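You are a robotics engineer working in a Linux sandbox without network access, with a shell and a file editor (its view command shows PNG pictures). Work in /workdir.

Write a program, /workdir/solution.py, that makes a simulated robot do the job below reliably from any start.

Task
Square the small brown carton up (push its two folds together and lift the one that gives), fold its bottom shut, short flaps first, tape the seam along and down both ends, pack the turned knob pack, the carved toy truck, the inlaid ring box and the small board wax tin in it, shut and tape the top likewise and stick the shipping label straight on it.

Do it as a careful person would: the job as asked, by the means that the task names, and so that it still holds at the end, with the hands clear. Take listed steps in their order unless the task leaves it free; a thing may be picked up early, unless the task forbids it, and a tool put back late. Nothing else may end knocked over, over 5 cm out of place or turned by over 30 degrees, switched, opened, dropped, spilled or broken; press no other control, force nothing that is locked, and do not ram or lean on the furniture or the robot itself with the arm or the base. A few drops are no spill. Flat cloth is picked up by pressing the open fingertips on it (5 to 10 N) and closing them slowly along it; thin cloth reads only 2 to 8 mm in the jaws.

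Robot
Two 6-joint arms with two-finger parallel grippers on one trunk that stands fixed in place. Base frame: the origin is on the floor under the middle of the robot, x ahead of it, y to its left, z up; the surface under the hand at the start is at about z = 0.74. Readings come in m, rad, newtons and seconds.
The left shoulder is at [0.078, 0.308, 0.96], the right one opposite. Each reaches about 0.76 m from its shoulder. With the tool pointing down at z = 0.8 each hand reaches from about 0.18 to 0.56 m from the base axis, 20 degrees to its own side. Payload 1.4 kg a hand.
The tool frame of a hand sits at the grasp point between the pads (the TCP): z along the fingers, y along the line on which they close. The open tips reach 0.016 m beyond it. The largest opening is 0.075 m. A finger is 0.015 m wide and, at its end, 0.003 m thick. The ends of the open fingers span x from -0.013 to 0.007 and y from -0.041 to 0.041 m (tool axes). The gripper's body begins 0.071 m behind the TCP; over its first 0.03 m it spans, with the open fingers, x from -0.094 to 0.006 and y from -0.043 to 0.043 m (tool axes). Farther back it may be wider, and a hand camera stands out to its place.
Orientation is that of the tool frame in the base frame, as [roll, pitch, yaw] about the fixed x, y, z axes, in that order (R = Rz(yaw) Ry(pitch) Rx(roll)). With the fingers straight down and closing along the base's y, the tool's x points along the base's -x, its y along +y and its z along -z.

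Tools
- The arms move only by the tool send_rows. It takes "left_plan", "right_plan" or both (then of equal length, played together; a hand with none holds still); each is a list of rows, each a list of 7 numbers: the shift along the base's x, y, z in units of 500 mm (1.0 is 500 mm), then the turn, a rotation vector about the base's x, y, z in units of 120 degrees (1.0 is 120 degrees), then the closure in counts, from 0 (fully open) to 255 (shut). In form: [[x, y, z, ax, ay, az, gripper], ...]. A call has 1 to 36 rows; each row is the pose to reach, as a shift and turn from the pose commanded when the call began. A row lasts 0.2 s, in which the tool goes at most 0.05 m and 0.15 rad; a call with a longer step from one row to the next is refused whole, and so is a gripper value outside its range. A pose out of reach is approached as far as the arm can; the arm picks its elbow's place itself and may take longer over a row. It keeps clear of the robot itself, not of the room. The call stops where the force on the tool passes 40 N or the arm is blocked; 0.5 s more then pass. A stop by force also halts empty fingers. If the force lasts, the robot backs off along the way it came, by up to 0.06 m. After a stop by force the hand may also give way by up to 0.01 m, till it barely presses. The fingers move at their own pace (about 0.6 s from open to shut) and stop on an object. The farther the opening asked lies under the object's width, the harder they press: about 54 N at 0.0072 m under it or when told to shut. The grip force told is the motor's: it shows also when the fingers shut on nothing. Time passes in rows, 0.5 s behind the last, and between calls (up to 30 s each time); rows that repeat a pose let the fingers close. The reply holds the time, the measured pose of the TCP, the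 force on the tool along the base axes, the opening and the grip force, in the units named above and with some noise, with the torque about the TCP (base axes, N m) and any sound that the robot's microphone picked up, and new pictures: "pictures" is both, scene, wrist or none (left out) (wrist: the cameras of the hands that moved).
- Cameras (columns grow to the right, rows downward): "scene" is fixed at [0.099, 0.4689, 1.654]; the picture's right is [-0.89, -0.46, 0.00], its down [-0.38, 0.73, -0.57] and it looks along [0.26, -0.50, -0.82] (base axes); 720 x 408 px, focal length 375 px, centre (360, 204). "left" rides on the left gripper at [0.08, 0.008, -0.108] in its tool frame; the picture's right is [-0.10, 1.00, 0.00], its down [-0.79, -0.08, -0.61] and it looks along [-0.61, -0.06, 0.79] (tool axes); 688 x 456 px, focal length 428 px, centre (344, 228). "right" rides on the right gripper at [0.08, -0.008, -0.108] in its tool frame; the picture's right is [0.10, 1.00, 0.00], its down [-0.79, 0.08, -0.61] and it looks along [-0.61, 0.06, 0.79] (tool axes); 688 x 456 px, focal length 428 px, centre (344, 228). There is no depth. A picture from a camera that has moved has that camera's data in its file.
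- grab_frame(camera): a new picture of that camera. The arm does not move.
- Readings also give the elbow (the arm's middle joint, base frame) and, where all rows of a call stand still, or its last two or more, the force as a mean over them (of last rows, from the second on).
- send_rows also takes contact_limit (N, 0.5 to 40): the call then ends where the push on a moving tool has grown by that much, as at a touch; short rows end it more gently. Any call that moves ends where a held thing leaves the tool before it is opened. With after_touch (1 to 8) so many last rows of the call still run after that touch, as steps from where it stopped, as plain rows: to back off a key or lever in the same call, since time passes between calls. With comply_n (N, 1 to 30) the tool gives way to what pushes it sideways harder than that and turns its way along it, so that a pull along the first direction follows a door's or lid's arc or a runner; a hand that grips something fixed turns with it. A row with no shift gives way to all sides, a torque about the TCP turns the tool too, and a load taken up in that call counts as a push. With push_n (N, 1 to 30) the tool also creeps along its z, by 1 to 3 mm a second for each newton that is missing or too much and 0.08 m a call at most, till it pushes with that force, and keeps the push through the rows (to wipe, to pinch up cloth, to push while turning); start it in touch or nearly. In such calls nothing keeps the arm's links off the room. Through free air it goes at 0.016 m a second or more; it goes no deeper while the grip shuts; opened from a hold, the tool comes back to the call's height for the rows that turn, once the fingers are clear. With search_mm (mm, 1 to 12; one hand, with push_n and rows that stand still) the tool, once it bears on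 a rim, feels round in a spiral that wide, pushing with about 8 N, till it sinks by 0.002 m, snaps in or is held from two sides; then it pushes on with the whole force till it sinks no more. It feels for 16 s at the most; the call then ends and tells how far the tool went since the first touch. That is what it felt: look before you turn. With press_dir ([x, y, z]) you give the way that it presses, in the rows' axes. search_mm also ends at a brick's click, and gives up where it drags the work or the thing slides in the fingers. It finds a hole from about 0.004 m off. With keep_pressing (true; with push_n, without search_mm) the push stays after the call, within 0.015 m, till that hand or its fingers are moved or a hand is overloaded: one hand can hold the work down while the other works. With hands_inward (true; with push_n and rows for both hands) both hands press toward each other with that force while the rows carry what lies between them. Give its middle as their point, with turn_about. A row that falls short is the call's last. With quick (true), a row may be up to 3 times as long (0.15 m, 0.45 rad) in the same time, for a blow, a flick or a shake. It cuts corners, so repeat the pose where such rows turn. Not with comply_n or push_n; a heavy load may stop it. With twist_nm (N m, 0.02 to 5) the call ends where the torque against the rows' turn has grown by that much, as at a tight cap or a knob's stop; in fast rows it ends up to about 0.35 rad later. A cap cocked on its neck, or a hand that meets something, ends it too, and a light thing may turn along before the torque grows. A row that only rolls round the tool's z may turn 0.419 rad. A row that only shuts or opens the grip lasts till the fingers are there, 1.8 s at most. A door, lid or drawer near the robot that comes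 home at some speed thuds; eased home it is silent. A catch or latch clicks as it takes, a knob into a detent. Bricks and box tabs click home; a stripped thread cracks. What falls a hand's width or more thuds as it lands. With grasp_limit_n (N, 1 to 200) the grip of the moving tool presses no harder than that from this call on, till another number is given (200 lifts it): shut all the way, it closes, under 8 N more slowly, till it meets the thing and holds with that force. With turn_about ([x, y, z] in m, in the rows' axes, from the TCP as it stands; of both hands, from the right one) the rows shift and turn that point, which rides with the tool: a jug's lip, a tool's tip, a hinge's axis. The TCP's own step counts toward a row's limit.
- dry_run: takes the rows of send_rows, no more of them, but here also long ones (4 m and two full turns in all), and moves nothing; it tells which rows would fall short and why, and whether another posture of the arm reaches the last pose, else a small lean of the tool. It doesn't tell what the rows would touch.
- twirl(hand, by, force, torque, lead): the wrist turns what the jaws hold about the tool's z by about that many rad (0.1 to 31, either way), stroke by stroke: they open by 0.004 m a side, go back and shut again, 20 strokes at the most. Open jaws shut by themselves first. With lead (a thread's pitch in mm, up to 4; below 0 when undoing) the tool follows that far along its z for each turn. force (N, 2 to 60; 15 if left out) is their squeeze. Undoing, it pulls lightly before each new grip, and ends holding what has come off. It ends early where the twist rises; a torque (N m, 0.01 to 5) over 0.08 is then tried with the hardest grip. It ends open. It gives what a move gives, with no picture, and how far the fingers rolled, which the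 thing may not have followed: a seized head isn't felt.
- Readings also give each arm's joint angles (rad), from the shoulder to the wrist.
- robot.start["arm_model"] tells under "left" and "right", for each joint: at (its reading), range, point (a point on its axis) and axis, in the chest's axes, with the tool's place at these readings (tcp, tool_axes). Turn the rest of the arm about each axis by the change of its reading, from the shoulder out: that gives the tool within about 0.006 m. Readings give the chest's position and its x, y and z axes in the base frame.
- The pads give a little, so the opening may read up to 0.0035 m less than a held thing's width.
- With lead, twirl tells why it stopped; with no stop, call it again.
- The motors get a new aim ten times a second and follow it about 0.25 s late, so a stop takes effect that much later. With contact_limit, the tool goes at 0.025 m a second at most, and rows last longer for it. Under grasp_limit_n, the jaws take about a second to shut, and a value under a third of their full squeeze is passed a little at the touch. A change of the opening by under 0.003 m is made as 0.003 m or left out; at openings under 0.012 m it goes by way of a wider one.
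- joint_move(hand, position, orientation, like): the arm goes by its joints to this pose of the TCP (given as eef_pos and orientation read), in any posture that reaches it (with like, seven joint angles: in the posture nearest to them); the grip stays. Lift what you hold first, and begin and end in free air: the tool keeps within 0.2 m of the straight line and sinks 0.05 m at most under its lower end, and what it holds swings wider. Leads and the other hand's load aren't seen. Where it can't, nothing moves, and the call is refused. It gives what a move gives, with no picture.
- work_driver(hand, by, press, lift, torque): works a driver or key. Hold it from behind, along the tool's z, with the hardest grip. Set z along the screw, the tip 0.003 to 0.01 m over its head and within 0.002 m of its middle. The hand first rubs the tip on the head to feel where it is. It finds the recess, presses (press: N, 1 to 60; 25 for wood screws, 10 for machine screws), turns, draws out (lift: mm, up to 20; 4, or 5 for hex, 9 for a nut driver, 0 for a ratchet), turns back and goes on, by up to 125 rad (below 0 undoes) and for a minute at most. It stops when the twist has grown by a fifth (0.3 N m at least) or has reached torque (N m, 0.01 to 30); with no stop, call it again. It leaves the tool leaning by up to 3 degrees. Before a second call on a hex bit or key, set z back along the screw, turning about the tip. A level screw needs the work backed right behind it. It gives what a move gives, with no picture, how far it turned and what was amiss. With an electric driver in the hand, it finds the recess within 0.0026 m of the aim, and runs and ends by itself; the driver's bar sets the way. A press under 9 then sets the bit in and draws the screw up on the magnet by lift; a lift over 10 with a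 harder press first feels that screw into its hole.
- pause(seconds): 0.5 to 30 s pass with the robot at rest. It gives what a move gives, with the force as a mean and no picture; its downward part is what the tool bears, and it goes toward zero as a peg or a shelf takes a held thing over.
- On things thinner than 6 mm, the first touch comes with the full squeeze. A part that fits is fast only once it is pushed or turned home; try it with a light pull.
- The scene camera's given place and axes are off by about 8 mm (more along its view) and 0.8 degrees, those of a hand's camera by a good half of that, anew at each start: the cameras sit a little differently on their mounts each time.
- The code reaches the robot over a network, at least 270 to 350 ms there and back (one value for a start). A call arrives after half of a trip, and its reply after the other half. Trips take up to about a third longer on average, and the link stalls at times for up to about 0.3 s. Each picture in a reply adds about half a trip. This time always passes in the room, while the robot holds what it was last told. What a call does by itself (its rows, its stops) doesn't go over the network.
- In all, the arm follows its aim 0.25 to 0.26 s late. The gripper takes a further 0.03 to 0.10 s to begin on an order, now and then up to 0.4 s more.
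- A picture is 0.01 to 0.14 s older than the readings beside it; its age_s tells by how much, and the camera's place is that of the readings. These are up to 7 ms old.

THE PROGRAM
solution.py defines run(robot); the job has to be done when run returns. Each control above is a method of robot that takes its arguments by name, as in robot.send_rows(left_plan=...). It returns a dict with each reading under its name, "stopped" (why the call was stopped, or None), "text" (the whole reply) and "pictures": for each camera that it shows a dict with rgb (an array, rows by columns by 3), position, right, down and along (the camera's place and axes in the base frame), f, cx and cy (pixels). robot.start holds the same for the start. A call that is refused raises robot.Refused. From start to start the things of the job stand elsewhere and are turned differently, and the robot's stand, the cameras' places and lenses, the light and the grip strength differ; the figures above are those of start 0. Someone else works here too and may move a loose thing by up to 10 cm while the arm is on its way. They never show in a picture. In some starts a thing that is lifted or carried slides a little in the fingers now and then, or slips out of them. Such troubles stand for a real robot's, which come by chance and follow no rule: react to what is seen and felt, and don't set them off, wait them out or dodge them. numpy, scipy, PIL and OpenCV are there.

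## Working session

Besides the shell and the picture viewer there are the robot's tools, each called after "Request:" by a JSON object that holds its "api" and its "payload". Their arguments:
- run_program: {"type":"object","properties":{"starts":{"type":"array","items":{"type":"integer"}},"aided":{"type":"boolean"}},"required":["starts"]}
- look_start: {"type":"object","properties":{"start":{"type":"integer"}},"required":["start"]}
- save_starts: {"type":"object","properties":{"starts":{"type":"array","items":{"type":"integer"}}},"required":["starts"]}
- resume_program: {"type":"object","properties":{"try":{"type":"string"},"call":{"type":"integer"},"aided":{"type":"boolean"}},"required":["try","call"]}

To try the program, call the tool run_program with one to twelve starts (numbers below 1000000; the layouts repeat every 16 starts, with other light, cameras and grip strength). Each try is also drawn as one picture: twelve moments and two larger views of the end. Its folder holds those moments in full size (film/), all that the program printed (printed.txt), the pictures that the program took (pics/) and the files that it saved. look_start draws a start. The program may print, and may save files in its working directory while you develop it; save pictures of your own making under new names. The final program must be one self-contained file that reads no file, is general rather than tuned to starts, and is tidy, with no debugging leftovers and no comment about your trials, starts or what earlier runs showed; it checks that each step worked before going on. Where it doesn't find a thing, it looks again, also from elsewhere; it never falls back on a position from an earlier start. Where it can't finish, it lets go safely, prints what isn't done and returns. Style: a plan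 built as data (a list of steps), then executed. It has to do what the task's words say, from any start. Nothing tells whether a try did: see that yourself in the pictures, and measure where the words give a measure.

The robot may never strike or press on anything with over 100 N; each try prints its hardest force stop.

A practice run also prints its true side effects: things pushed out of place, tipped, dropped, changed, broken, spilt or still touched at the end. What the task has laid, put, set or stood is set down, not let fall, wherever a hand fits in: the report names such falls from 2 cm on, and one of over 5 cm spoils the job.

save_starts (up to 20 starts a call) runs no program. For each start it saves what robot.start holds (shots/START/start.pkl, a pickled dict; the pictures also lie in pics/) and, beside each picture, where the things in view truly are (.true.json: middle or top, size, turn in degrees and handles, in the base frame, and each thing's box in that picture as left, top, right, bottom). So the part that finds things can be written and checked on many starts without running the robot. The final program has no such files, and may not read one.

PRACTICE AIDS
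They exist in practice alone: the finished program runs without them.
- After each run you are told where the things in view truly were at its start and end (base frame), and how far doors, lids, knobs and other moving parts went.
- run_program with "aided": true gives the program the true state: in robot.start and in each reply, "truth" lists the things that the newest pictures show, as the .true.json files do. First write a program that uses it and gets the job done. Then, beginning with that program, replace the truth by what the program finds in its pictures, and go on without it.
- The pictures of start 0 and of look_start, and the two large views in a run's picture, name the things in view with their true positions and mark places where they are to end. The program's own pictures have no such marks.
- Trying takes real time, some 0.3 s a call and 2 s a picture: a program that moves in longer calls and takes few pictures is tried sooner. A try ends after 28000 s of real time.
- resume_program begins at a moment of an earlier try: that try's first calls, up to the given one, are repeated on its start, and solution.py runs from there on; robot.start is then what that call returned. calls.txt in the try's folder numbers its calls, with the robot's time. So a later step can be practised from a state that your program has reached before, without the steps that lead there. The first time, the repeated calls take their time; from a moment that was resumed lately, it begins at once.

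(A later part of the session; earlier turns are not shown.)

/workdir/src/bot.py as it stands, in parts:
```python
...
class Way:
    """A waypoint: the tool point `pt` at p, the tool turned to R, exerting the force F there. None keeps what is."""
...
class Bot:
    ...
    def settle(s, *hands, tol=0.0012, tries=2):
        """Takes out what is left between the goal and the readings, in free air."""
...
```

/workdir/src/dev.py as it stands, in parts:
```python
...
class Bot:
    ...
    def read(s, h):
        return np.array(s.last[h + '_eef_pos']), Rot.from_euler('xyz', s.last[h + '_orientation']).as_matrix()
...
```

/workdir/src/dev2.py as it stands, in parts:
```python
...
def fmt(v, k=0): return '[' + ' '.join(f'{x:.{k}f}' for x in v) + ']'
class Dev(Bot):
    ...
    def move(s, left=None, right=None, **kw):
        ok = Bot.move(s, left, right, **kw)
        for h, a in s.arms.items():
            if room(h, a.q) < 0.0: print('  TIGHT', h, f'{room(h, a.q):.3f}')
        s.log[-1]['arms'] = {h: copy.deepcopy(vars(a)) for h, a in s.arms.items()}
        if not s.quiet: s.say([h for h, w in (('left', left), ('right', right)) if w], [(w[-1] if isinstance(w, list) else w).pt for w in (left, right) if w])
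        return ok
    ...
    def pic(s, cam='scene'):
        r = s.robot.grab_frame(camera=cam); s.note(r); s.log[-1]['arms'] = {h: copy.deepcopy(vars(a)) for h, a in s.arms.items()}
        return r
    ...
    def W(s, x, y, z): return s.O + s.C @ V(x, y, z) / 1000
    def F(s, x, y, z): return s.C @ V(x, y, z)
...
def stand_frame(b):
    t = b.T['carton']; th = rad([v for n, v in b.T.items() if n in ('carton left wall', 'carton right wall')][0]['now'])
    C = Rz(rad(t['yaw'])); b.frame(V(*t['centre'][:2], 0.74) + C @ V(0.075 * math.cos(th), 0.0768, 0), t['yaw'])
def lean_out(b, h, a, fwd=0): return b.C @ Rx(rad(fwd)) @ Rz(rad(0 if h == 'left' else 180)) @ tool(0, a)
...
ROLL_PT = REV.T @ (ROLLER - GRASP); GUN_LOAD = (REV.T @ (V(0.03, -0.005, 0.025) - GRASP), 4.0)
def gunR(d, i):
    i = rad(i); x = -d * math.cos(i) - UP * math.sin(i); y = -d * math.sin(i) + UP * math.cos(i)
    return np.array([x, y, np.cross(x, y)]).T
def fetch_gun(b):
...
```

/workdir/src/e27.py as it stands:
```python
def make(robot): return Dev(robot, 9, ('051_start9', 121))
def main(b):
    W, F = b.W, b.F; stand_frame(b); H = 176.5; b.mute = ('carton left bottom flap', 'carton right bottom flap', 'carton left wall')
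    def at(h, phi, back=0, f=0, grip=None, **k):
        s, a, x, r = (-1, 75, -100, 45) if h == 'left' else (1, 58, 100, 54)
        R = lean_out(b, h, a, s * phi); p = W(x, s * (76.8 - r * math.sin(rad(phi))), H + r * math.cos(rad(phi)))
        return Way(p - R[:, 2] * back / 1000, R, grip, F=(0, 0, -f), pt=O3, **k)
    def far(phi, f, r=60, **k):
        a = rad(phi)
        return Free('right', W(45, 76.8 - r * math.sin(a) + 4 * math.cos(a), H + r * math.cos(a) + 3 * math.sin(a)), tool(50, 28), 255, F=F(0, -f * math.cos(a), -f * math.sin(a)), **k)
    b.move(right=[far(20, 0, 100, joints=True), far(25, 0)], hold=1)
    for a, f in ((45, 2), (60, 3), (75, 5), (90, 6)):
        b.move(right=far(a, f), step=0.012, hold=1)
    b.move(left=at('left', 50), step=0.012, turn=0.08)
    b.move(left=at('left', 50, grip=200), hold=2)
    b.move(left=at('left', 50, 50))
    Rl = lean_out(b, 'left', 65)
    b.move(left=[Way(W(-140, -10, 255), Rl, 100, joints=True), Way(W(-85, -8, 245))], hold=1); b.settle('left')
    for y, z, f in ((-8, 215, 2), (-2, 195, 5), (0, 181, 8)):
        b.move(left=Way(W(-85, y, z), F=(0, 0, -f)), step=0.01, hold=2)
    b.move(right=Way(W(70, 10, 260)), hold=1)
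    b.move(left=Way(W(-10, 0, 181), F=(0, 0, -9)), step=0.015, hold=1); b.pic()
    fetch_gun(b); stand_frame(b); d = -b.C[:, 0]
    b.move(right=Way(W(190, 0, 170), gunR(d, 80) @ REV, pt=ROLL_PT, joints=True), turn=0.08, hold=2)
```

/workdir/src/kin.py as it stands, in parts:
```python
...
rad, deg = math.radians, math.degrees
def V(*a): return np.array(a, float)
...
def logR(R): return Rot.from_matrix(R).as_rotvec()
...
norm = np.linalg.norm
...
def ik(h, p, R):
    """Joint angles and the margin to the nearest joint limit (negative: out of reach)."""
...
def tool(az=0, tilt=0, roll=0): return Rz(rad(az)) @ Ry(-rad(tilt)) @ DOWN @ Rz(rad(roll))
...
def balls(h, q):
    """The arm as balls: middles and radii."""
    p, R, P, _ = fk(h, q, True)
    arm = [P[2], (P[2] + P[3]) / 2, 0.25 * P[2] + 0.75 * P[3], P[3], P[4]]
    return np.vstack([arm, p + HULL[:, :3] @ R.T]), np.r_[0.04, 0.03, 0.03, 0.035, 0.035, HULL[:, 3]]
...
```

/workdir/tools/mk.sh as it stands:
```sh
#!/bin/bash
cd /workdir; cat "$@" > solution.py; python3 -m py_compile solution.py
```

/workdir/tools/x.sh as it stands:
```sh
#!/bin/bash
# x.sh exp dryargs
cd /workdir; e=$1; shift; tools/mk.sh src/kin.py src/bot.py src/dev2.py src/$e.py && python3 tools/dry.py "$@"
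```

Request:
{"api": "resume_program", "payload": {"try": "051_start9", "call": 121, "aided": true}}

```text
start 9: the program ran to its end; ended at 348 s after 34 calls; force stops 0; side effects: gp carton back bottom is still touched; gp gun is still touched; gp carton front bottom is still touched; picture: runs/052_start9/film.png
truly, at the start (base frame, m): small brown carton middle [0.464, -0.133, 0.742], turned -95.0 degrees; turned knob pack middle [0.32, 0.332, 0.758], turned -18.0 degrees; small brown carton inside top [0.419, -0.129, 0.818], turned -95.0 degrees; carved toy truck middle [0.323, 0.158, 0.759], turned -51.0 degrees; inlaid ring box middle [0.426, 0.146, 0.759], turned -104.0 degrees; small board wax tin middle [0.573, 0.263, 0.755], turned -50.0 degrees; shipping label middle [0.575, 0.106, 0.815], turned -115.0 degrees; small brown carton left bottom flap middle [0.382, -0.091, 0.748], turned to 0.0 degrees (shut 90.0, open 0.0); small brown carton front bottom flap middle [0.375, -0.125, 0.742], turned to 0.0 degrees (shut 90.0, open 0.0); small brown carton left wall middle [0.467, -0.098, 0.748], turned to 2.0 degrees (shut 90.0, open 0.0); small brown carton back bottom flap middle [0.362, -0.274, 0.751], turned to 0.0 degrees (shut 90.0, open 0.0); small brown carton left top flap middle [0.552, -0.106, 0.748], turned to 0.0 degrees (shut 90.0, open 0.0); small brown carton back wall middle [0.45, -0.283, 0.751], turned to 178.0 degrees (shut 90.0, open 0.0); small brown carton front top flap middle [0.552, -0.141, 0.742], turned to 0.0 degrees (shut 90.0, open 0.0); label feeder middle [0.599, 0.095, 0.777], turned -115.0 degrees; small brown carton back top flap middle [0.538, -0.291, 0.751], turned to 0.0 degrees (shut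 90.0, open 0.0)
truly, at the end (base frame, m): small brown carton middle [0.294, -0.272, 0.866], turned -77.0 degrees; turned knob pack middle [0.32, 0.332, 0.758], turned -18.0 degrees; small brown carton inside top [0.368, -0.254, 0.911], turned -77.0 degrees; carved toy truck middle [0.323, 0.158, 0.759], turned -51.0 degrees; inlaid ring box middle [0.426, 0.146, 0.759], turned -104.0 degrees; small board wax tin middle [0.573, 0.263, 0.755], turned -50.0 degrees; shipping label middle [0.575, 0.106, 0.815], turned -115.0 degrees; small brown carton left bottom flap middle [0.351, -0.183, 0.913], turned to 89.6 degrees (shut 90.0, open 0.0); small brown carton back bottom flap middle [0.41, -0.245, 0.934], turned to 63.3 degrees (shut 90.0, open 0.0); small brown carton left wall middle [0.343, -0.146, 0.866], turned to 89.5 degrees (shut 90.0, open 0.0); red tape gun middle [0.412, -0.463, 1.063], turned -83.0 degrees; small brown carton front bottom flap middle [0.33, -0.263, 0.926], turned to 76.3 degrees (shut 90.0, open 0.0); small brown carton back wall middle [0.443, -0.237, 0.866], turned to 90.5 degrees (shut 90.0, open 0.0); small brown carton right bottom flap middle [0.386, -0.326, 0.914], turned to 88.7 degrees (shut 90.0, open 0.0); label feeder middle [0.599, 0.095, 0.777], turned -115.0 degrees; carton leaflet middle [0.815, -0.155, 0.873], turned -90.0 degrees
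truly, parts that move: small brown carton left bottom flap turns from 90 (shut) to 0 (open) degrees: 0 at the start, 0 to 90.1 on the way, 89.6 at the end; small brown carton front bottom flap turns from 90 (shut) to 0 (open) degrees: 0 at the start, 0 to 80.1 on the way, 76.3 at the end; small brown carton left wall turns from 90 (shut) to 0 (open) degrees: 2 at the start, 2 to 91.6 on the way, 89.5 at the end; small brown carton back bottom flap turns from 90 (shut) to 0 (open) degrees: 0 at the start, 0 to 73.5 on the way, 63.3 at the end; small brown carton left top flap turns from 90 (shut) to 0 (open) degrees: 0 at the start, 0 to 0 on the way, 0 at the end; small brown carton back wall turns from 90 (shut) to 0 (open) degrees: 178 at the start, 88.4 to 178 on the way, 90.5 at the end; small brown carton front top flap turns from 90 (shut) to 0 (open) degrees: 0 at the start, 0 to 0 on the way, 0 at the end; small brown carton back top flap turns from 90 (shut) to 0 (open) degrees: 0 at the start, 0 to 0 on the way, 0 at the end
#122 r [46 55 233] F[0 0 -1] bb=38 fb=68 rW=90 c[314 -228 868] -58 t90
#123 r [47 37 222] F[-0 -1 -2] bb=48 fb=69 rW=90 c[311 -228 867] -58 t90
#124 r [48 31 211] F[-0 -2 -2] bb=60 fb=69 rW=90 c[311 -228 867] -58 t90
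#125 r [48 27 199] F[-0 -2 -5] bb=73 fb=69 rW=90 c[311 -228 867] -58 t90
#126 r [54 42 193] F[-1 -4 -6] bb=73 fb=69 rW=90 c[311 -228 867] -58 t90
#127 l [-99 -49 213] F[-6 2 3] gap 2.4 bb=74 fb=50 rW=92 c[312 -234 868] -59 t90
#128 l [-99 -49 213] F[-6 2 3] gap 16.6 bb=72 fb=48 rW=91 c[305 -236 866] -58 t90
#129 l [-147 -35 220] F[-5 2 3] gap 16.6 bb=41 fb=47 rW=90 c[258 -204 866] -77 t90
#130 l [-85 -11 250] F[3 -0 -1] gap 45.6 bb=41 fb=47 rW=90 c[258 -204 866] -77 t90
#131 l [-84 -10 246] F[2 -0 -1] gap 45.6 bb=41 fb=47 rW=90 c[258 -204 866] -77 t90
#132 l [-84 -7 247] F[2 -0 -1] gap 45.6 bb=41 fb=47 rW=90 c[258 -204 866] -77 t90
#133 l [-83 -5 228] F[4 -1 -4] gap 45.6 bb=47 fb=52 rW=90 c[258 -204 866] -77 t90
#134 l [-80 2 210] F[3 -1 -8] gap 45.6 bb=53 fb=67 rW=90 c[257 -204 866] -77 t90
#135 l [-80 4 199] F[4 -1 -12] gap 45.6 bb=63 fb=75 rW=90 c[257 -204 866] -77 t90
#136 r [71 8 259] F[-0 0 -0] bb=63 fb=75 rW=90 c[256 -204 866] -78 t90
#137 l [-5 2 197] F[3 -1 -11] gap 45.8 bb=63 fb=76 rW=90 c[295 -270 866] -77 t90
#154 r [296 -174 204] F[-0 -0 0] gap 21.8 bb=63 fb=76 rW=90 c[295 -271 866] -77 t90
#155 r [188 0 172] F[-0 0 1] gap 21.8 bb=63 fb=76 rW=90 c[294 -272 866] -77 t90
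```

```bash
cd /workdir; for r in 033 034 035 036 037; do echo "## $r"; cut -c1-150 runs/${r}_start9/printed.txt | head -24; done; cat src/e14.py | cut -c1-220 | tail -18
```

```text
## 033
#97 l [-26 76 227] F[0 1 -1] gap 2.6 bb=-1 bt=1 ft=-1 lb=90 lW=92 rb=84 rW=92 c[285 -103 866] -94 t90
#98 l [-26 76 226] F[1 1 -3] gap 2.6 r [57 -82 234] F[1 -1 2] gap 39.6 bb=-1 bt=1 ft=-1 lb=90 lW=90 rb=84 rW=90 c[286 -94 866] -94 t90
#99 r [102 -79 293] F[-0 0 0] gap 39.6 bb=-1 bt=1 lb=90 lt=1 lW=88 rb=84 rW=88 c[286 -90 867] -95 t90
#100 r [37 -108 231] F[-0 -0 -1] bb=-1 bt=1 ft=-1 lb=90 lt=1 lW=88 rb=84 rW=88 c[286 -90 867] -95 t90
#101 r [34 -109 231] F[0 -0 1] bb=-1 bt=1 ft=-1 lb=90 lt=1 lW=88 rb=84 rW=88 c[286 -90 867] -95 t90
#102 r [34 -108 234] F[-0 -0 -1] bb=-1 bt=1 ft=-1 lb=90 lt=1 lW=88 rb=84 rW=88 c[286 -90 867] -95 t90
#103 l [-20 72 225] F[-0 -4 -4] gap 2.6 r [38 -68 230] F[-1 4 -3] bt=1 fb=20 ft=-1 lb=90 lt=1 lW=89 rb=84 rW=89 c[287 -92 868] -94 t91
#104 l [-20 72 225] F[-0 -4 -4] gap 2.6 r [37 -51 223] F[-1 5 -3] bt=1 fb=34 ft=-1 lb=90 lW=87 rb=84 rW=87 c[288 -88 868] -94 t91
#105 l [-20 75 225] F[-0 -4 -4] gap 2.6 r [39 -49 214] F[-0 5 -4] bt=5 fb=38 ft=-1 lb=90 lW=87 rb=84 rW=87 c[292 -88 866] -94 t90
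#106 l [-21 78 225] F[-1 -3 -3] gap 2.6 r [38 -50 205] F[-0 5 -6] bb=1 bt=7 fb=41 ft=-1 lb=90 lW=88 rb=84 rW=88 c[295 -89 866] -94 t90
#107 l [-22 88 225] F[-1 -2 -3] gap 2.6 r [40 -56 186] F[-1 5 -11] bb=2 fb=47 ft=-4 lb=90 lW=88 rb=84 rW=88 c[304 -90 866] -94 t90
#109 l [-36 71 233] F[-1 -3 -2] gap 2.6 bb=16 bt=10 fb=47 ft=-4 lb=90 lW=88 rb=85 rW=88 c[304 -90 866] -94 t90
#110 l [-38 56 229] F[-1 -3 -2] gap 2.6 bb=31 bt=7 fb=49 ft=-4 lb=90 lW=89 rb=86 rW=89 c[303 -90 866] -94 t90
#111 l [-41 42 222] F[3 0 -5] gap 2.6 bb=44 bt=1 fb=49 ft=-2 lb=90 lW=90 rb=87 rW=90 c[302 -90 866] -92 t89
#112 l [-43 39 236] F[5 2 -6] gap 3.4 bb=44 bt=1 fb=55 ft=-44 lb=90 lt=1 lW=87 rb=89 rW=87 c[331 -93 856] -86 t74
## 034
#97 l [-40 78 291] F[-1 -0 2] gap 40.1 r [59 -82 232] F[1 -0 3] gap 39.6 bb=-1 bt=1 lb=90 lW=92 rb=84 rW=92 c[285 -103 866] -93 t90
#98 r [101 -77 294] F[-0 0 0] gap 39.6 bb=-1 bt=1 lb=90 lW=92 rb=84 rW=92 c[285 -103 866] -93 t90
#99 l [-146 -2 303] F[-2 -1 2] gap 40.1 r [132 29 295] F[-1 1 -0] gap 39.6 bb=-1 bt=1 lb=90 lW=92 rb=84 rW=92 c[285 -103 866] -93 t90
#100 l [-141 -79 238] F[-4 -1 2] gap 40.1 r [139 76 255] F[-0 0 0] gap 39.6 bb=-1 bt=1 lb=90 lW=92 rb=84 rW=92 c[285 -103 866] -93 t90
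#101 l [-125 -81 235] F[-5 -1 2] gap 40.1 r [124 77 247] F[-1 0 -0] gap 39.6 bb=-1 bt=1 lb=90 lW=92 rb=84 rW=92 c[285 -103 866] -93 t90
#102 l [-127 -77 230] F[-4 -1 2] gap 40.1 bb=-1 bt=1 lb=90 lW=92 rb=84 rW=92 c[285 -103 866] -93 t90
#103 l [-96 -79 229] F[-5 -1 3] gap 40.1 r [100 77 230] F[-0 0 -0] gap 39.6 bb=-1 bt=1 lb=90 lW=92 rb=84 rW=92 c[285 -103 866] -93 t90
#104 l [-82 -79 218] F[-6 -1 3] gap 40.1 bb=-1 bt=1 lb=90 lW=92 rb=84 rW=92 c[285 -103 866] -93 t90
#105 l [-85 -76 218] F[-5 -1 4] gap 40.1 bb=-1 bt=1 lb=90 lW=92 rb=84 rW=92 c[285 -103 866] -93 t90
#106 l [-100 -75 222] F[-5 -1 3] gap 2.4 r [100 78 230] F[0 -1 0] gap 2.6 bt=1 lb=90 lW=92 rb=84 rW=92 c[291 -102 867] -94 t90
#107 l [-100 -70 220] F[-3 -0 0] gap 2.6 r [100 63 227] F[-0 0 -2] gap 2.6 bb=13 fb=15 lb=90 lW=91 rb=84 rW=91 c[286 -102 867] -94 t90
#108 l [-99 -60 215] F[-3 -0 -1] gap 2.6 r [103 50 221] F[-1 0 -3] gap 2.6 bb=29 bt=1 fb=30 lb=90 lW=90 rb=85 rW=90 c[287 -103 867] -94 t90
#109 l [-97 -50 208] F[-4 -1 -1] gap 2.6 r [103 47 219] F[-2 2 -3] gap 2.6 bb=33 fb=44 lb=90 lW=92 rb=88 rW=92 c[287 -106 867] -94 t90
#110 l [-95 -42 196] F[-3 1 -1] gap 2.6 r [103 47 219] F[-2 2 -3] gap 2.6 bb=33 bt=0 fb=63 lb=90 lW=92 rb=89 rW=92 c[287 -107 867] -94 t90
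#111 l [-96 -38 184] F[1 4 9] gap 2.6 r [103 46 219] F[-2 1 -3] gap 2.6 bb=34 fb=79 lb=90 lW=92 rb=89 rW=92 c[287 -107 867] -94 t90
#112 l [-96 -38 185] F[1 4 10] gap 2.6 r [103 33 206] F[-2 1 -2] gap 2.6 bb=53 fb=79 lb=90 lW=92 rb=89 rW=92 c[287 -106 867] -94 t90
#113 l [-99 -38 184] F[2 4 10] gap 2.4 r [104 28 195] F[-2 2 -1] gap 2.9 bb=67 bt=1 fb=80 lb=90 lW=91 rb=89 rW=91 c[288 -104 867] -94 t90
#114 l [-99 -38 184] F[3 4 10] gap 2.6 bb=68 bt=1 fb=80 lb=90 lW=90 rb=89 rW=90 c[288 -103 867] -94 t90
#116 r [103 42 215] F[-1 1 -0] gap 2.6 bb=41 fb=80 lb=90 lW=90 rb=89 rW=90 c[287 -103 868] -94 t90
#117 r [103 43 216] F[-1 0 -0] gap 16.6 bb=38 fb=80 lb=90 lW=90 rb=89 rW=90 c[287 -103 868] -94 t90
#118 r [153 20 238] F[-0 0 0] gap 16.6 bb=38 fb=80 lb=90 lW=90 rb=89 rW=90 c[287 -103 868] -94 t91
#119 l [-96 -46 210] F[-3 1 1] gap 2.6 bb=38 fb=50 lb=90 lW=89 rb=87 rW=89 c[289 -104 871] -94 t91
#120 l [-97 -47 210] F[-2 1 1] gap 16.6 bb=37 fb=47 lb=90 lW=89 rb=87 rW=89 c[288 -104 866] -94 t90
#121 l [-156 -34 220] F[-5 -5 0] gap 16.6 bb=37 fb=47 lb=90 lW=89 rb=87 rW=89 c[288 -104 866] -94 t90
## 035
#137 r [418 50 205] F[0 -0 0] gap 21.8 bb=37 bt=1 fb=47 lb=90 lW=89 rb=87 rW=89 c[288 -104 866] -94 t90
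#138 r [190 0 173] F[-0 -1 1] gap 21.8 bb=37 fb=47 lb=90 rb=87 rW=89 c[288 -104 866] -94 t90
#139 r [136 21 371] F[-0 -7 1] gap 21.8 bb=37 fb=47 lb=90 rb=87 rW=89 c[288 -104 866] -94 t90
#140 r [138 18 372] F[0 -2 1] gap 21.8 bb=37 fb=47 lb=90 rb=87 rW=89 c[288 -104 866] -94 t90
#141 l [-77 -1 257] F[-1 -0 1] bb=37 fb=47 lb=90 rb=87 rW=89 c[288 -104 866] -94 t90
#142 l [-79 2 248] F[-0 -0 1] bb=37 fb=47 lb=90 rb=87 rW=89 c[288 -104 866] -94 t90
#143 l [-80 3 249] F[-0 -0 1] bb=37 fb=47 lb=90 rb=87 rW=89 c[288 -104 866] -94 t90
#144 l [-77 2 215] F[-1 -1 -2] bb=46 fb=60 lb=90 rb=87 rW=89 c[288 -104 866] -94 t90
#145 l [-75 6 201] F[-3 -2 -4] bb=55 fb=75 lb=90 rb=88 rW=89 c[288 -104 866] -94 t90
#146 l [-73 9 194] F[-3 -2 -7] bb=56 fb=82 lb=90 rb=89 rW=89 c[288 -104 866] -94 t90
## 036
#148 l [-73 13 192] F[-4 -3 -7] gap 51.1 bb=59 fb=48 lb=90 lW=89 rb=88 rW=89 c[281 -103 866] -94 t90
#149 l [-73 17 195] F[-4 -4 -7] gap 37.2 bb=56 fb=48 lb=90 lW=89 rb=88 rW=89 c[282 -103 866] -93 t90
  NOTE stopped in row 2 (left hand): the held thing left the tool; the commanded pose is now the measured one []
#150 l [-68 29 212] F[0 0 0] gap 27.1 bb=38 fb=48 lb=90 lW=89 rb=87 rW=89 c[283 -104 866] -93 t90
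#151 r [147 -18 106] F[-1 -3 11] gap 21.8 bb=38 fb=48 lb=90 lW=89 rb=87 rW=89 c[282 -102 866] -94 t90
#152 r [120 -17 105] F[-1 -2 12] gap 21.8 bb=37 fb=46 lb=90 lW=87 rb=88 rW=87 c[282 -80 867] -94 t90
#153 r [88 -10 110] F[1 -3 12] gap 21.8 bb=37 fb=46 lb=90 lW=87 rb=88 rW=87 c[282 -60 866] -91 t90
#155 r [84 -8 149] F[1 -3 10] gap 21.8 bb=37 fb=46 lb=90 lW=87 rb=88 rW=87 c[282 -60 866] -91 t90
#157 r [88 -24 147] F[-2 7 12] gap 21.8 bb=36 fb=51 lb=90 lW=87 rb=88 rW=87 c[281 -39 866] -93 t90
  NOTE None ['right hand out of reach, approached as far as the arm can: row 4 (row 4: the arm would meet the other arm; short by 0.006 m and 0.0 rad)
#159 r [62 -24 152] F[1 1 -4] gap 21.8 bb=35 fb=56 lb=90 lW=87 rb=88 rW=87 c[281 -27 866] -93 t90
## 037
#119 l [-98 -39 196] F[-2 1 -0] gap 2.6 r [133 24 274] F[0 -1 0] bb=38 bt=1 fb=69 lb=90 lW=91 rb=89 rW=91 c[291 -106 870] -95 t91
#120 r [47 55 233] F[-1 0 -1] bb=38 bt=1 fb=69 lb=90 lW=91 rb=89 rW=91 c[291 -107 871] -95 t91
#121 r [48 41 220] F[-0 -2 -2] bb=48 fb=69 lb=90 lW=91 rb=89 rW=91 c[289 -107 870] -95 t91
#122 r [46 34 210] F[-0 -2 -3] bb=61 fb=69 lb=90 lW=92 rb=89 rW=92 c[289 -108 870] -95 t91
#123 r [47 30 205] F[-1 -2 -7] bb=66 bt=0 fb=69 lb=90 lW=92 rb=89 rW=92 c[289 -108 869] -95 t91
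#124 r [46 34 202] F[-3 -0 -12] bb=67 bt=3 fb=70 lb=90 lW=91 rb=89 rW=91 c[291 -108 867] -95 t90
#125 l [-97 -49 206] F[-3 0 1] gap 2.6 bb=86 bt=1 fb=52 lb=90 lW=91 rb=89 rW=91 c[288 -106 867] -95 t90
#126 l [-97 -49 207] F[-3 0 1] gap 16.6 bb=86 bt=1 fb=47 lb=90 lW=90 rb=89 rW=90 c[287 -105 866] -95 t90
#127 l [-145 -35 218] F[-6 -5 -0] gap 16.6 bb=87 bt=1 fb=47 lb=90 lW=90 rb=90 rW=90 c[287 -105 866] -95 t90
#128 l [-83 -11 249] F[-2 -1 1] gap 45.6 bb=87 fb=47 lb=90 lW=90 rb=90 rW=90 c[287 -105 866] -95 t90
#129 l [-84 -8 246] F[-1 -0 1] gap 45.6 bb=88 fb=47 lb=90 lW=90 rb=90 rW=90 c[287 -105 866] -95 t90
#130 l [-85 -10 219] F[-1 -1 -1] gap 45.6 bb=88 fb=57 lb=90 lW=90 rb=90 rW=90 c[286 -105 866] -95 t90
#131 l [-85 -11 192] F[-2 0 -3] gap 45.6 bb=88 fb=81 lb=90 lW=90 rb=90 rW=90 c[286 -105 866] -95 t90
#132 l [-83 -6 184] F[-2 -0 -7] gap 45.6 bb=90 fb=90 lb=90 lW=90 rb=90 rW=90 c[286 -105 866] -95 t90
#133 r [46 26 183] F[-0 -1 -5] bb=90 fb=90 lb=90 lW=90 rb=90 rW=90 c[286 -105 866] -95 t90
#134 r [70 8 260] F[-0 0 -0] bb=90 fb=90 lb=90 lW=90 rb=90 rW=90 c[286 -105 866] -95 t90
#148 r [419 49 204] F[0 -0 -0] gap 21.8 bb=90 fb=90 lb=90 lW=90 rb=90 rW=90 c[286 -105 866] -95 t90
#149 r [192 -1 172] F[-0 -2 2] gap 21.8 bb=90 fb=90 lb=90 lW=90 rb=90 rW=90 c[286 -105 866] -95 t90
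    b.move(right=Way(grip=255, pt=O3), hold=4)
    b.right.load = (DOWN.T @ V(0.11, 0.013, 0), 4.0); Z = Rz(rad(62)); g2 = V(0.37, -0.55, 0.765)
    b.move(right=[Way(g + up / 4, pt=O3), Way(g2 + up / 4, Z @ DOWN, pt=O3), Way(g2 + up / 20, pt=O3)], step=0.015, hold=1); b.settle('right')
    b.right.load = None
    b.move(right=Way(g2, pt=O3), hold=1); p, R = b.right.pose(O3); Z = Rz(math.atan2(-R[1, 0], -R[0, 0])); g3 = V(*p[:2], 0.765) + Z @ V(0.025, 0, 0)
    b.move(right=Way(grip=90, pt=O3), hold=3)
    b.move(right=[Way(g2 + up, pt=O3), Way(g3 + up, Z @ REV, pt=O3, joints=True)], turn=0.14, hold=1, pictures='wrist')
    b.move(right=Way(g3, pt=O3), step=0.02, hold=1); b.settle('right')
    b.move(right=Way(grip=255, pt=O3), hold=4, pictures='wrist')
    b.right.load = GUN_LOAD; b.quiet = False
    b.move(right=Way(g3 + up * 1.8, pt=O3), step=0.015, hold=1, pictures='wrist')
    d = -b.C[:, 0]
    b.move(right=Way(W(190, 0, 170), gunR(d, 66) @ REV, pt=ROLL_PT, joints=True), turn=0.08, hold=2, pictures='both')
    b.settle('right')
    b.move(left=Free('left', W(-80, 3, 250), lean_out(b, 'left', 50), 0), hold=1); b.settle('left')
    for z, f in ((215, 3), (195, 6), (181, 8)):
        b.move(left=Way(W(-80, 0, z), F=(0, 0, -f)), step=0.01, hold=2)
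    b.pic()
```

```bash
cd /workdir; python3 - <<'E'
s=open('src/e27.py').read()
s=s.replace("('051_start9', 121)","('051_start9', 120)")
s=s.replace("""    for a, f in ((45, 2), (60, 3), (75, 5), (90, 6)):
        b.move(right=far(a, f), step=0.012, hold=1)
    b.move(left=at('left', 50), step=0.012, turn=0.08)
""","""    for a, f in ((45, 2), (60, 3), (75, 5), (84, 6), (90, 8)):
        b.move(right=far(a, f, 62), step=0.012, hold=1)
""").replace("def far(phi, f, r=60, **k)","def far(phi, f, r=60, **k)").replace("fetch_gun(b); stand_frame(b)","fetch_gun(b); stand_frame(b)").replace("b.move(left=Way(W(-10, 0, 181), F=(0, 0, -9))","b.move(left=Way(W(-10, 0, 181), F=(0, 0, -11))").replace("(0, 181, 8)","(0, 181, 11)")
open('src/e27.py','w').write(s)
E
tools/x.sh e27 051_start9 120 2>&1 | tail -3
```

```text
dry ok
```

Request:
{"api": "resume_program", "payload": {"try": "051_start9", "call": 120, "aided": true}}

```text
start 9: the program ran to its end; ended at 347 s after 35 calls; force stops 0; side effects: gp carton back bottom is still touched; gp carton front bottom is still touched; gp gun is still touched; picture: runs/053_start9/film.png
truly, at the start (base frame, m): small brown carton middle [0.464, -0.133, 0.742], turned -95.0 degrees; turned knob pack middle [0.32, 0.332, 0.758], turned -18.0 degrees; small brown carton inside top [0.419, -0.129, 0.818], turned -95.0 degrees; carved toy truck middle [0.323, 0.158, 0.759], turned -51.0 degrees; inlaid ring box middle [0.426, 0.146, 0.759], turned -104.0 degrees; small board wax tin middle [0.573, 0.263, 0.755], turned -50.0 degrees; shipping label middle [0.575, 0.106, 0.815], turned -115.0 degrees; small brown carton left bottom flap middle [0.382, -0.091, 0.748], turned to 0.0 degrees (shut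 90.0, open 0.0); small brown carton front bottom flap middle [0.375, -0.125, 0.742], turned to 0.0 degrees (shut 90.0, open 0.0); small brown carton left wall middle [0.467, -0.098, 0.748], turned to 2.0 degrees (shut 90.0, open 0.0); small brown carton back bottom flap middle [0.362, -0.274, 0.751], turned to 0.0 degrees (shut 90.0, open 0.0); small brown carton left top flap middle [0.552, -0.106, 0.748], turned to 0.0 degrees (shut 90.0, open 0.0); small brown carton back wall middle [0.45, -0.283, 0.751], turned to 178.0 degrees (shut 90.0, open 0.0); small brown carton front top flap middle [0.552, -0.141, 0.742], turned to 0.0 degrees (shut 90.0, open 0.0); label feeder middle [0.599, 0.095, 0.777], turned -115.0 degrees; small brown carton back top flap middle [0.538, -0.291, 0.751], turned to 0.0 degrees (shut 90.0, open 0.0)
truly, at the end (base frame, m): small brown carton middle [0.303, -0.219, 0.866], turned -57.0 degrees; turned knob pack middle [0.32, 0.332, 0.758], turned -18.0 degrees; small brown carton inside top [0.367, -0.178, 0.911], turned -57.0 degrees; carved toy truck middle [0.323, 0.158, 0.759], turned -51.0 degrees; inlaid ring box middle [0.426, 0.146, 0.759], turned -104.0 degrees; small board wax tin middle [0.573, 0.263, 0.755], turned -50.0 degrees; shipping label middle [0.575, 0.106, 0.815], turned -115.0 degrees; small brown carton back bottom flap middle [0.405, -0.161, 0.929], turned to 71.5 degrees (shut 90.0, open 0.0); small brown carton front bottom flap middle [0.333, -0.2, 0.928], turned to 73.4 degrees (shut 90.0, open 0.0); small brown carton left bottom flap middle [0.328, -0.119, 0.913], turned to 90.1 degrees (shut 90.0, open 0.0); small brown carton right bottom flap middle [0.41, -0.242, 0.914], turned to 89.2 degrees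 (shut 90.0, open 0.0); red tape gun middle [0.48, -0.368, 1.066], turned -50.0 degrees; small brown carton back wall middle [0.435, -0.142, 0.866], turned to 92.6 degrees (shut 90.0, open 0.0); small brown carton left wall middle [0.309, -0.086, 0.866], turned to 87.4 degrees (shut 90.0, open 0.0); small brown carton right wall middle [0.43, -0.275, 0.866], turned to 87.4 degrees (shut 90.0, open 0.0); label feeder middle [0.599, 0.095, 0.777], turned -115.0 degrees
truly, parts that move: small brown carton left bottom flap turns from 90 (shut) to 0 (open) degrees: 0 at the start, 0 to 90.2 on the way, 90.1 at the end; small brown carton front bottom flap turns from 90 (shut) to 0 (open) degrees: 0 at the start, 0 to 90.3 on the way, 73.4 at the end; small brown carton left wall turns from 90 (shut) to 0 (open) degrees: 2 at the start, 2 to 90.2 on the way, 87.4 at the end; small brown carton back bottom flap turns from 90 (shut) to 0 (open) degrees: 0 at the start, 0 to 90.3 on the way, 71.5 at the end; small brown carton left top flap turns from 90 (shut) to 0 (open) degrees: 0 at the start, 0 to 0 on the way, 0 at the end; small brown carton back wall turns from 90 (shut) to 0 (open) degrees: 178 at the start, 89.8 to 178 on the way, 92.6 at the end; small brown carton front top flap turns from 90 (shut) to 0 (open) degrees: 0 at the start, 0 to 0 on the way, 0 at the end; small brown carton back top flap turns from 90 (shut) to 0 (open) degrees: 0 at the start, 0 to 0 on the way, 0 at the end
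#121 r [46 54 234] F[-0 1 -1] bb=37 fb=48 rW=89 c[311 -222 870] -57 t91
#122 r [46 38 222] F[-0 -2 -1] bb=47 fb=49 rW=90 c[307 -223 868] -57 t90
#123 r [47 30 212] F[-0 -2 -3] bb=58 fb=50 rW=90 c[306 -223 868] -58 t90
#124 r [48 21 195] F[-0 -2 -4] bb=77 fb=50 rW=90 c[306 -223 868] -58 t90
#125 r [48 20 185] F[-0 -2 -5] bb=88 fb=50 rW=90 c[306 -223 868] -58 t90
#126 r [48 19 182] F[-0 -1 -8] bb=90 fb=50 rW=90 c[306 -223 868] -58 t90
#127 l [-100 -50 209] F[-10 3 5] gap 16.6 bb=90 fb=47 rW=89 c[305 -223 866] -57 t90
#128 l [-147 -38 218] F[-11 3 5] gap 16.6 bb=90 fb=47 rW=89 c[305 -223 866] -57 t90
#129 l [-86 -12 250] F[4 -0 -2] gap 45.6 bb=90 fb=47 rW=89 c[305 -223 866] -57 t90
#130 l [-84 -9 247] F[4 -0 -2] gap 45.6 bb=90 fb=47 rW=89 c[305 -223 866] -57 t90
#131 l [-84 -8 245] F[4 -0 -2] gap 45.6 bb=90 fb=47 rW=89 c[305 -223 866] -57 t90
#132 l [-84 -8 221] F[3 -0 -4] gap 45.6 bb=90 fb=60 rW=89 c[305 -223 866] -57 t90
#133 l [-87 -10 195] F[3 0 -6] gap 45.6 bb=90 fb=82 rW=89 c[305 -223 866] -57 t90
#134 l [-88 -9 185] F[4 0 -14] gap 45.6 bb=90 fb=90 rW=89 c[305 -223 866] -57 t90
#135 r [69 8 258] F[0 0 0] bb=90 fb=90 rW=89 c[304 -223 866] -57 t90
  NOTE stopped in row 6 (left hand): the arm was blocked (hand on something outside); the commanded pose is now the measured one []
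#136 l [7 -3 212] F[0 0 0] gap 45.6 bb=69 fb=72 rW=89 c[304 -224 866] -57 t90
#153 r [297 -179 204] F[-0 -0 0] gap 21.8 bb=68 fb=71 rW=89 c[304 -224 866] -57 t90
#155 r [187 -2 171] F[0 1 0] gap 21.8 bb=72 fb=73 rW=87 c[303 -219 866] -57 t90
```

```bash
cd /workdir; cat > /tmp/g4.py <<'E'
import sys
for f in ('kin','bot'): exec(open(f'/workdir/src/{f}.py').read())
np.set_printoptions(precision=2,suppress=True,linewidth=200)
L=pickle.load(open(f'/workdir/runs/{sys.argv[1]}/log.pkl','rb'));h=sys.argv[4]
for r in L:
    if r['n']>=int(sys.argv[2]) and r['n']<=int(sys.argv[3]) and 'arms' in r and 'left_eef_pos' in r:
        a=r['arms'][h]
        q=a['q']; qr=a['q_read']+a['dq']; qc=ik(h,*a['cmd'])[0]+a['dq']
        print(r['n'],'goal',q,'miss',np.degrees(qr-q).round(1),'cmd',np.degrees(qc-q).round(1),'F',np.round(r[h+'_wrist_force']),'lag %.0f mm %.1f deg'%(norm(a['cmd'][0]-a['read'][0])*1000,deg(norm(logR(a['cmd'][1]@a['read'][1].T)))))
E
python3 /tmp/g4.py 053_start9 126 137 left; python3 /tmp/g4.py 046_start9 217 221 left;  python3 /tmp/g4.py 038_start9 150 155 left; grep -h -B0 "blocked" runs/*/printed.txt | cut -c1-150 | sort | uniq -c
```

```text
126 goal [ 0.91  0.28  2.45 -0.99  1.32  0.85] miss [ 1.7 -1.7 -0.7  2.9  1.   0.1] cmd [ 0.3  0.6 -0.5 -0.4  0.3  0.4] F [-2.  2.  0.] lag 12 mm 1.1 deg
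127 goal [ 0.91  0.3   2.41 -0.97  1.29  0.84] miss [ 1.5 -1.4 -0.3  2.3  1.7  0.4] cmd [ 0.3  0.6 -0.5  0.4 -0.3 -0.3] F [-1.  2.  1.] lag 9 mm 1.1 deg
128 goal [ 0.87  0.13  2.6  -0.98  1.24  0.83] miss [ 1.5 -1.6 -0.6  2.8  1.9  0.6] cmd [-0.3 -0.6  0.5 -0.1 -0.3 -0.4] F [ 2. -3. -2.] lag 8 mm 1.4 deg
129 goal [ 1.01  0.08  2.1  -0.18  1.58  0.01] miss [ 1.  -0.5 -0.5  1.1  1.6  0.9] cmd [-0.3  0.6 -0.5 -0.4 -0.3 -0.4] F [-1.  2. -1.] lag 8 mm 1.2 deg
130 goal [ 1.01  0.08  2.1  -0.18  1.58  0.01] miss [ 0.1  0.  -0.3  0.   0.  -0. ] cmd [-1.2  1.1  0.8 -1.5 -1.9 -1.3] F [-0.  1.  2.] lag 14 mm 1.2 deg
131 goal [ 1.01  0.08  2.1  -0.18  1.58  0.01] miss [-0.   0.2 -0.3  0.1 -0.1  0. ] cmd [-1.4  1.1  1.1 -1.5 -1.9 -1.3] F [-1.  1.  1.] lag 14 mm 1.2 deg
132 goal [ 1.01  0.13  2.18 -0.3   1.58  0.01] miss [-0.1 -0.5 -0.6  0.9 -0.4 -0.1] cmd [-1.4  1.4  1.3  1.6 -1.9 -1.3] F [-0. -1.  3.] lag 34 mm 4.6 deg
133 goal [ 0.99  0.17  2.22 -0.39  1.57 -0.  ] miss [ 0.9 -0.5  0.1  0.8  0.1  0.7] cmd [-0.6  2.6  2.4  4.7 -0.9 -0.9] F [-2. -0.  6.] lag 60 mm 9.4 deg
134 goal [ 0.99  0.21  2.25 -0.45  1.56 -0.  ] miss [ 1.  -1.   0.7 -0.2  0.2  1.2] cmd [-0.5  5.1  4.5 10.8 -0.7 -0.9] F [ 0.  0. 12.] lag 123 mm 21.0 deg
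135 goal [ 0.99  0.21  2.25 -0.45  1.56 -0.  ] miss [ 1.  -1.   0.7 -0.2  0.1  1.1] cmd [-0.5  5.1  4.5 10.8 -0.7 -0.9] F [ 0.  1. 13.] lag 123 mm 21.0 deg
136 goal [ 0.99  0.44  1.91 -0.47  1.57  0.  ] miss [0. 0. 0. 0. 0. 0.] cmd [0. 0. 0. 0. 0. 0.] F [-0.  0.  2.] lag 0 mm 0.0 deg
217 goal [ 0.57  0.33  2.21 -0.22  0.74 -0.8 ] miss [ 0.5 -0.8  0.3 -0.4  0.5  1.3] cmd [-0.8  1.  -0.6  0.6 -1.1 -1.4] F [-2.  1.  1.] lag 11 mm 1.1 deg
218 goal [ 0.57  0.33  2.21 -0.22  0.74 -0.8 ] miss [-0.2 -0.2  0.3 -0.3  0.3 -0.1] cmd [-1.3  1.8 -0.9  1.  -1.6 -2.7] F [-3.  2.  1.] lag 10 mm 1.4 deg
219 goal [ 0.61  0.36  2.18 -0.24  0.77 -0.76] miss [ 0.5 -0.9  0.4  0.   1.5  1.5] cmd [ 0.7  0.8 -0.9 -1.1 -0.8  0.2] F [0. 6. 1.] lag 9 mm 3.2 deg
220 goal [ 0.61  0.36  2.18 -0.24  0.77 -0.76] miss [ 1.  -0.7  0.1 -0.8  1.6  1.8] cmd [ 5.6  0.1 -3.5 -8.2 -9.1  0.2] F [-0. 22. -0.] lag 78 mm 18.9 deg
221 goal [ 0.61  0.28  2.14 -0.12  0.77 -0.76] miss [ 1.4 -0.6  0.4  1.3  1.6  1.8] cmd [ 5.6 -1.1 -3.2 -7.5 -9.1  0.2] F [ 0. 20. -3.] lag 86 mm 20.4 deg
150 goal [ 0.5   0.29  2.03  0.09  0.61 -0.74] miss [ 0.5 -0.8  1.4 -2.3  0.2  1.7] cmd [-0.4  4.9  4.   6.   6.2 -0.9] F [ 1. -2. 14.] lag 87 mm 15.9 deg
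151 goal [ 0.5   0.29  2.03  0.09  0.61 -0.74] miss [ 0.5 -0.8  1.4 -2.3  0.2  1.7] cmd [-0.4  4.9  4.   6.   6.2 -0.9] F [-0.  1. 14.] lag 87 mm 15.9 deg
152 goal [ 0.5   0.29  2.03  0.09  0.61 -0.74] miss [ 0.5 -0.8  1.4 -2.3  0.2  1.7] cmd [-0.4  4.9  4.   6.   6.2 -0.9] F [-0.  0. 14.] lag 87 mm 16.0 deg
153 goal [ 0.5   0.29  2.03  0.09  0.61 -0.74] miss [ 0.5 -0.8  1.5 -2.5  0.1  1.7] cmd [-0.4  4.9  4.   6.   6.2 -0.9] F [ 0.  0. 14.] lag 87 mm 16.2 deg
155 goal [ 0.5   0.29  2.03  0.09  0.61 -0.74] miss [ 0.5 -0.8  1.4 -2.6  0.1  1.7] cmd [-0.4  4.9  4.   6.   6.2 -0.9] F [-0.  0. 14.] lag 88 mm 16.2 deg
      1   NOTE ['stops so far: 1', 'stopped in row 6 (left hand): the arm was blocked (hand on something outside); the commanded pose is now the measured one'
      1   NOTE stopped in row 6 (left hand): the arm was blocked (hand on something outside); the commanded pose is now the measured one []
      1 --
```

```bash
cd /workdir; cat >> src/kin.py <<'E'
def apart(ql, qr):
    """How far the two arms stay from each other, beyond the gap that the robot keeps."""
    (X, r), (Y, s) = balls('left', ql), balls('right', qr)
    return (norm(X[:, None] - Y, axis=2) - r[:, None] - s).min() - 0.045
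E
python3 - <<'E'
s=open('/workdir/src/dev2.py').read()
s=s.replace("""        s.log[-1]['arms'] = {h: copy.deepcopy(vars(a)) for h, a in s.arms.items()}
        if not s.quiet""","""        g = apart(*[ik(h, *a.cmd)[0] for h, a in s.arms.items()]), apart(s.left.q, s.right.q)
        if min(g) < 0.005: print('  TIGHT arms', fmt(V(*g) * 1000))
        s.log[-1]['arms'] = {h: copy.deepcopy(vars(a)) for h, a in s.arms.items()}
        if not s.quiet""",1)
open('/workdir/src/dev2.py','w').write(s)
s=open('/workdir/src/e27.py').read()
s=s.replace("W(45, 76.8","W(85, 76.8").replace("tool(50, 28)","tool(60, 28)")
a=s.index("    Rl = lean_out"); 
s=s[:a]+"""    Rl = lean_out(b, 'left', 30)
    b.move(left=[Way(W(-140, -10, 255), lean_out(b, 'left', 50), 120, joints=True), Way(W(-65, -5, 245), Rl)], hold=1); b.settle('left')
    for y, z, f in ((-5, 215, 2), (-2, 195, 5), (0, 181, 11)):
        b.move(left=Way(W(-65, y, z), F=(0, 0, -f)), step=0.01, hold=2)
    b.move(right=Way(W(100, 10, 250)), hold=1); b.pic()
    fetch_gun(b); stand_frame(b); d = -b.C[:, 0]; RP = ROLL_PT - V(0.007, 0, 0)
    def gun(x, z, i, fx=0, fz=0, y=0, **k): return Way(W(x, y, z), gunR(d, i) @ REV, pt=RP, F=F(fx, 0, fz), **k)
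    b.move(right=[gun(260, 170, 60, joints=True), gun(170, 130, 88)], turn=0.08, hold=2); b.settle('right')
"""
open('/workdir/src/e27.py','w').write(s)
E
tools/x.sh e27 051_start9 120 2>&1 | tail -5
```

```text
dry ok
```

Request:
{"api": "resume_program", "payload": {"try": "051_start9", "call": 120, "aided": true}}

```text
start 9: the program ran to its end; ended at 347 s after 33 calls; force stops 0; side effects: gp carton back bottom is still touched; gp carton front bottom is still touched; gp gun is still touched; picture: runs/054_start9/film.png
truly, at the start (base frame, m): small brown carton middle [0.464, -0.133, 0.742], turned -95.0 degrees; turned knob pack middle [0.32, 0.332, 0.758], turned -18.0 degrees; small brown carton inside top [0.419, -0.129, 0.818], turned -95.0 degrees; carved toy truck middle [0.323, 0.158, 0.759], turned -51.0 degrees; inlaid ring box middle [0.426, 0.146, 0.759], turned -104.0 degrees; small board wax tin middle [0.573, 0.263, 0.755], turned -50.0 degrees; shipping label middle [0.575, 0.106, 0.815], turned -115.0 degrees; small brown carton left bottom flap middle [0.382, -0.091, 0.748], turned to 0.0 degrees (shut 90.0, open 0.0); small brown carton front bottom flap middle [0.375, -0.125, 0.742], turned to 0.0 degrees (shut 90.0, open 0.0); small brown carton left wall middle [0.467, -0.098, 0.748], turned to 2.0 degrees (shut 90.0, open 0.0); small brown carton back bottom flap middle [0.362, -0.274, 0.751], turned to 0.0 degrees (shut 90.0, open 0.0); small brown carton left top flap middle [0.552, -0.106, 0.748], turned to 0.0 degrees (shut 90.0, open 0.0); small brown carton back wall middle [0.45, -0.283, 0.751], turned to 178.0 degrees (shut 90.0, open 0.0); small brown carton front top flap middle [0.552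, -0.141, 0.742], turned to 0.0 degrees (shut 90.0, open 0.0); label feeder middle [0.599, 0.095, 0.777], turned -115.0 degrees; small brown carton back top flap middle [0.538, -0.291, 0.751], turned to 0.0 degrees (shut 90.0, open 0.0)
truly, at the end (base frame, m): small brown carton middle [0.305, -0.222, 0.866], turned -58.0 degrees; turned knob pack middle [0.32, 0.332, 0.758], turned -18.0 degrees; small brown carton inside top [0.37, -0.181, 0.911], turned -58.0 degrees; carved toy truck middle [0.323, 0.158, 0.759], turned -51.0 degrees; inlaid ring box middle [0.426, 0.146, 0.759], turned -104.0 degrees; small board wax tin middle [0.573, 0.263, 0.755], turned -50.0 degrees; shipping label middle [0.575, 0.106, 0.815], turned -115.0 degrees; small brown carton left bottom flap middle [0.33, -0.119, 0.913], turned to 90.4 degrees (shut 90.0, open 0.0); small brown carton back bottom flap middle [0.403, -0.161, 0.917], turned to 90.3 degrees (shut 90.0, open 0.0); small brown carton front bottom flap middle [0.337, -0.202, 0.917], turned to 90.3 degrees (shut 90.0, open 0.0); small brown carton left wall middle [0.31, -0.087, 0.866], turned to 89.7 degrees (shut 90.0, open 0.0); red tape gun middle [0.481, -0.367, 1.013], turned 67.0 degrees; small brown carton back wall middle [0.435, -0.14, 0.866], turned to 90.3 degrees (shut 90.0, open 0.0); small brown carton right bottom flap middle [0.41, -0.243, 0.913], turned to 90.3 degrees (shut 90.0, open 0.0); small brown carton right wall middle [0.43, -0.276, 0.866], turned to 89.7 degrees (shut 90.0, open 0.0); label feeder middle [0.599, 0.095, 0.777], turned -115.0 degrees
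truly, parts that move: small brown carton left bottom flap turns from 90 (shut) to 0 (open) degrees: 0 at the start, 0 to 90.4 on the way, 90.4 at the end; small brown carton front bottom flap turns from 90 (shut) to 0 (open) degrees: 0 at the start, 0 to 90.3 on the way, 90.3 at the end; small brown carton left wall turns from 90 (shut) to 0 (open) degrees: 2 at the start, 2 to 90.2 on the way, 89.7 at the end; small brown carton back bottom flap turns from 90 (shut) to 0 (open) degrees: 0 at the start, 0 to 90.3 on the way, 90.3 at the end; small brown carton left top flap turns from 90 (shut) to 0 (open) degrees: 0 at the start, 0 to 0 on the way, 0 at the end; small brown carton back wall turns from 90 (shut) to 0 (open) degrees: 178 at the start, 89.8 to 178 on the way, 90.3 at the end; small brown carton front top flap turns from 90 (shut) to 0 (open) degrees: 0 at the start, 0 to 0 on the way, 0 at the end; small brown carton back top flap turns from 90 (shut) to 0 (open) degrees: 0 at the start, 0 to 0 on the way, 0 at the end
#121 r [86 56 233] F[0 0 -1] bb=37 fb=48 rW=89 c[312 -222 870] -57 t91
#122 r [85 38 221] F[0 -2 -1] bb=47 fb=50 rW=90 c[306 -223 868] -58 t90
#123 r [87 30 211] F[-0 -2 -2] bb=59 fb=50 rW=90 c[306 -223 868] -58 t90
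#124 r [88 22 194] F[-0 -3 -4] bb=78 fb=50 rW=90 c[306 -223 868] -58 t90
#125 r [88 21 185] F[-0 -2 -5] bb=88 fb=50 rW=90 c[306 -223 868] -58 t90
#126 r [88 21 182] F[-0 -1 -8] bb=90 fb=50 rW=90 c[306 -223 868] -58 t90
#127 l [-101 -50 209] F[-10 3 5] gap 16.6 bb=90 fb=47 rW=90 c[305 -222 866] -58 t90
#128 l [-146 -37 219] F[-10 3 5] gap 16.6 bb=90 fb=47 rW=90 c[305 -222 866] -58 t90
#129 l [-64 -9 254] F[2 -0 -3] gap 39.6 bb=90 fb=47 rW=90 c[305 -222 866] -58 t90
#130 l [-65 -5 246] F[2 -0 -2] gap 39.6 bb=90 fb=47 rW=90 c[305 -222 866] -58 t90
#131 l [-65 -5 217] F[2 -0 -3] gap 39.6 bb=90 fb=62 rW=90 c[305 -222 866] -58 t90
#132 l [-65 -2 192] F[0 -0 -5] gap 39.6 bb=90 fb=85 rW=90 c[305 -222 866] -58 t90
#133 l [-67 -2 183] F[1 0 -12] gap 39.6 bb=90 fb=90 rW=90 c[305 -222 866] -58 t90
#134 r [99 9 250] F[0 0 -0] bb=90 fb=90 rW=90 c[305 -222 866] -58 t90
#151 r [294 -183 203] F[-0 -0 1] gap 21.8 bb=90 fb=90 rW=90 c[305 -222 866] -58 t90
#153 r [167 -1 130] F[0 1 -0] gap 21.8 bb=90 fb=90 rW=90 c[305 -222 866] -58 t90
```

```bash
cd /workdir; cat > src/e28.py <<'E'
def make(robot): return Dev(robot, 9, ('054_start9', 153))
def main(b):
    stand_frame(b); W, F = b.W, b.F; d = -b.C[:, 0]; b.mute = ('carton left bottom flap', 'carton right bottom flap', 'carton left wall', 'carton right wall')
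    RP = ROLL_PT - V(0.007, 0, 0); az = deg(math.atan2(d[1], d[0]))
    def gun(x, z, i, fx=0, fz=0, y=0, **k): return Way(W(x, y, z), gunR(d, i) @ REV, pt=RP, F=F(fx, 0, fz), **k)
    b.move(right=[gun(132, 118, 88), gun(126, 118, 88, -3)], step=0.01, hold=2)
    b.move(right=gun(126, 175, 88, -3), step=0.008)
    b.move(right=[gun(122, 188, 86, -2, -2), gun(110, 192, 82, 0, -5), gun(50, 192, 78, 0, -5)], step=0.008)
    b.move(left=Way(W(-70, 0, 215)), hold=3)
    Rl = tool(az - 180 - 60, 70, -45)
    b.move(left=[Way(W(-110, 70, 230), Rl, 255, joints=True), Way(W(-70, 52, 200))], hold=1)
    b.move(left=Way(W(-70, 52, 180), F=(0, 0, -8)), step=0.01, hold=1); b.pic()
    b.move(right=[gun(0, 192, 62, 0, -5), gun(-60, 192, 52, 0, -5), gun(-108, 192, 48, 0, -5)], step=0.01)
    b.move(right=[gun(-122, 188, 48, 1, -3), gun(-126, 176, 48, 3, -1)], step=0.006)
    b.move(right=[gun(-126, 150, 48, 3, 0)], step=0.006)
    b.move(right=[gun(-126, 120, 48, 3, 0)], step=0.006, hold=1); b.pic()
    b.move(right=[gun(-165, 125, 52)], step=0.008, hold=1)
E
tools/x.sh e28 054_start9 153 2>&1 | tail -5
```

```text
dry ok
```

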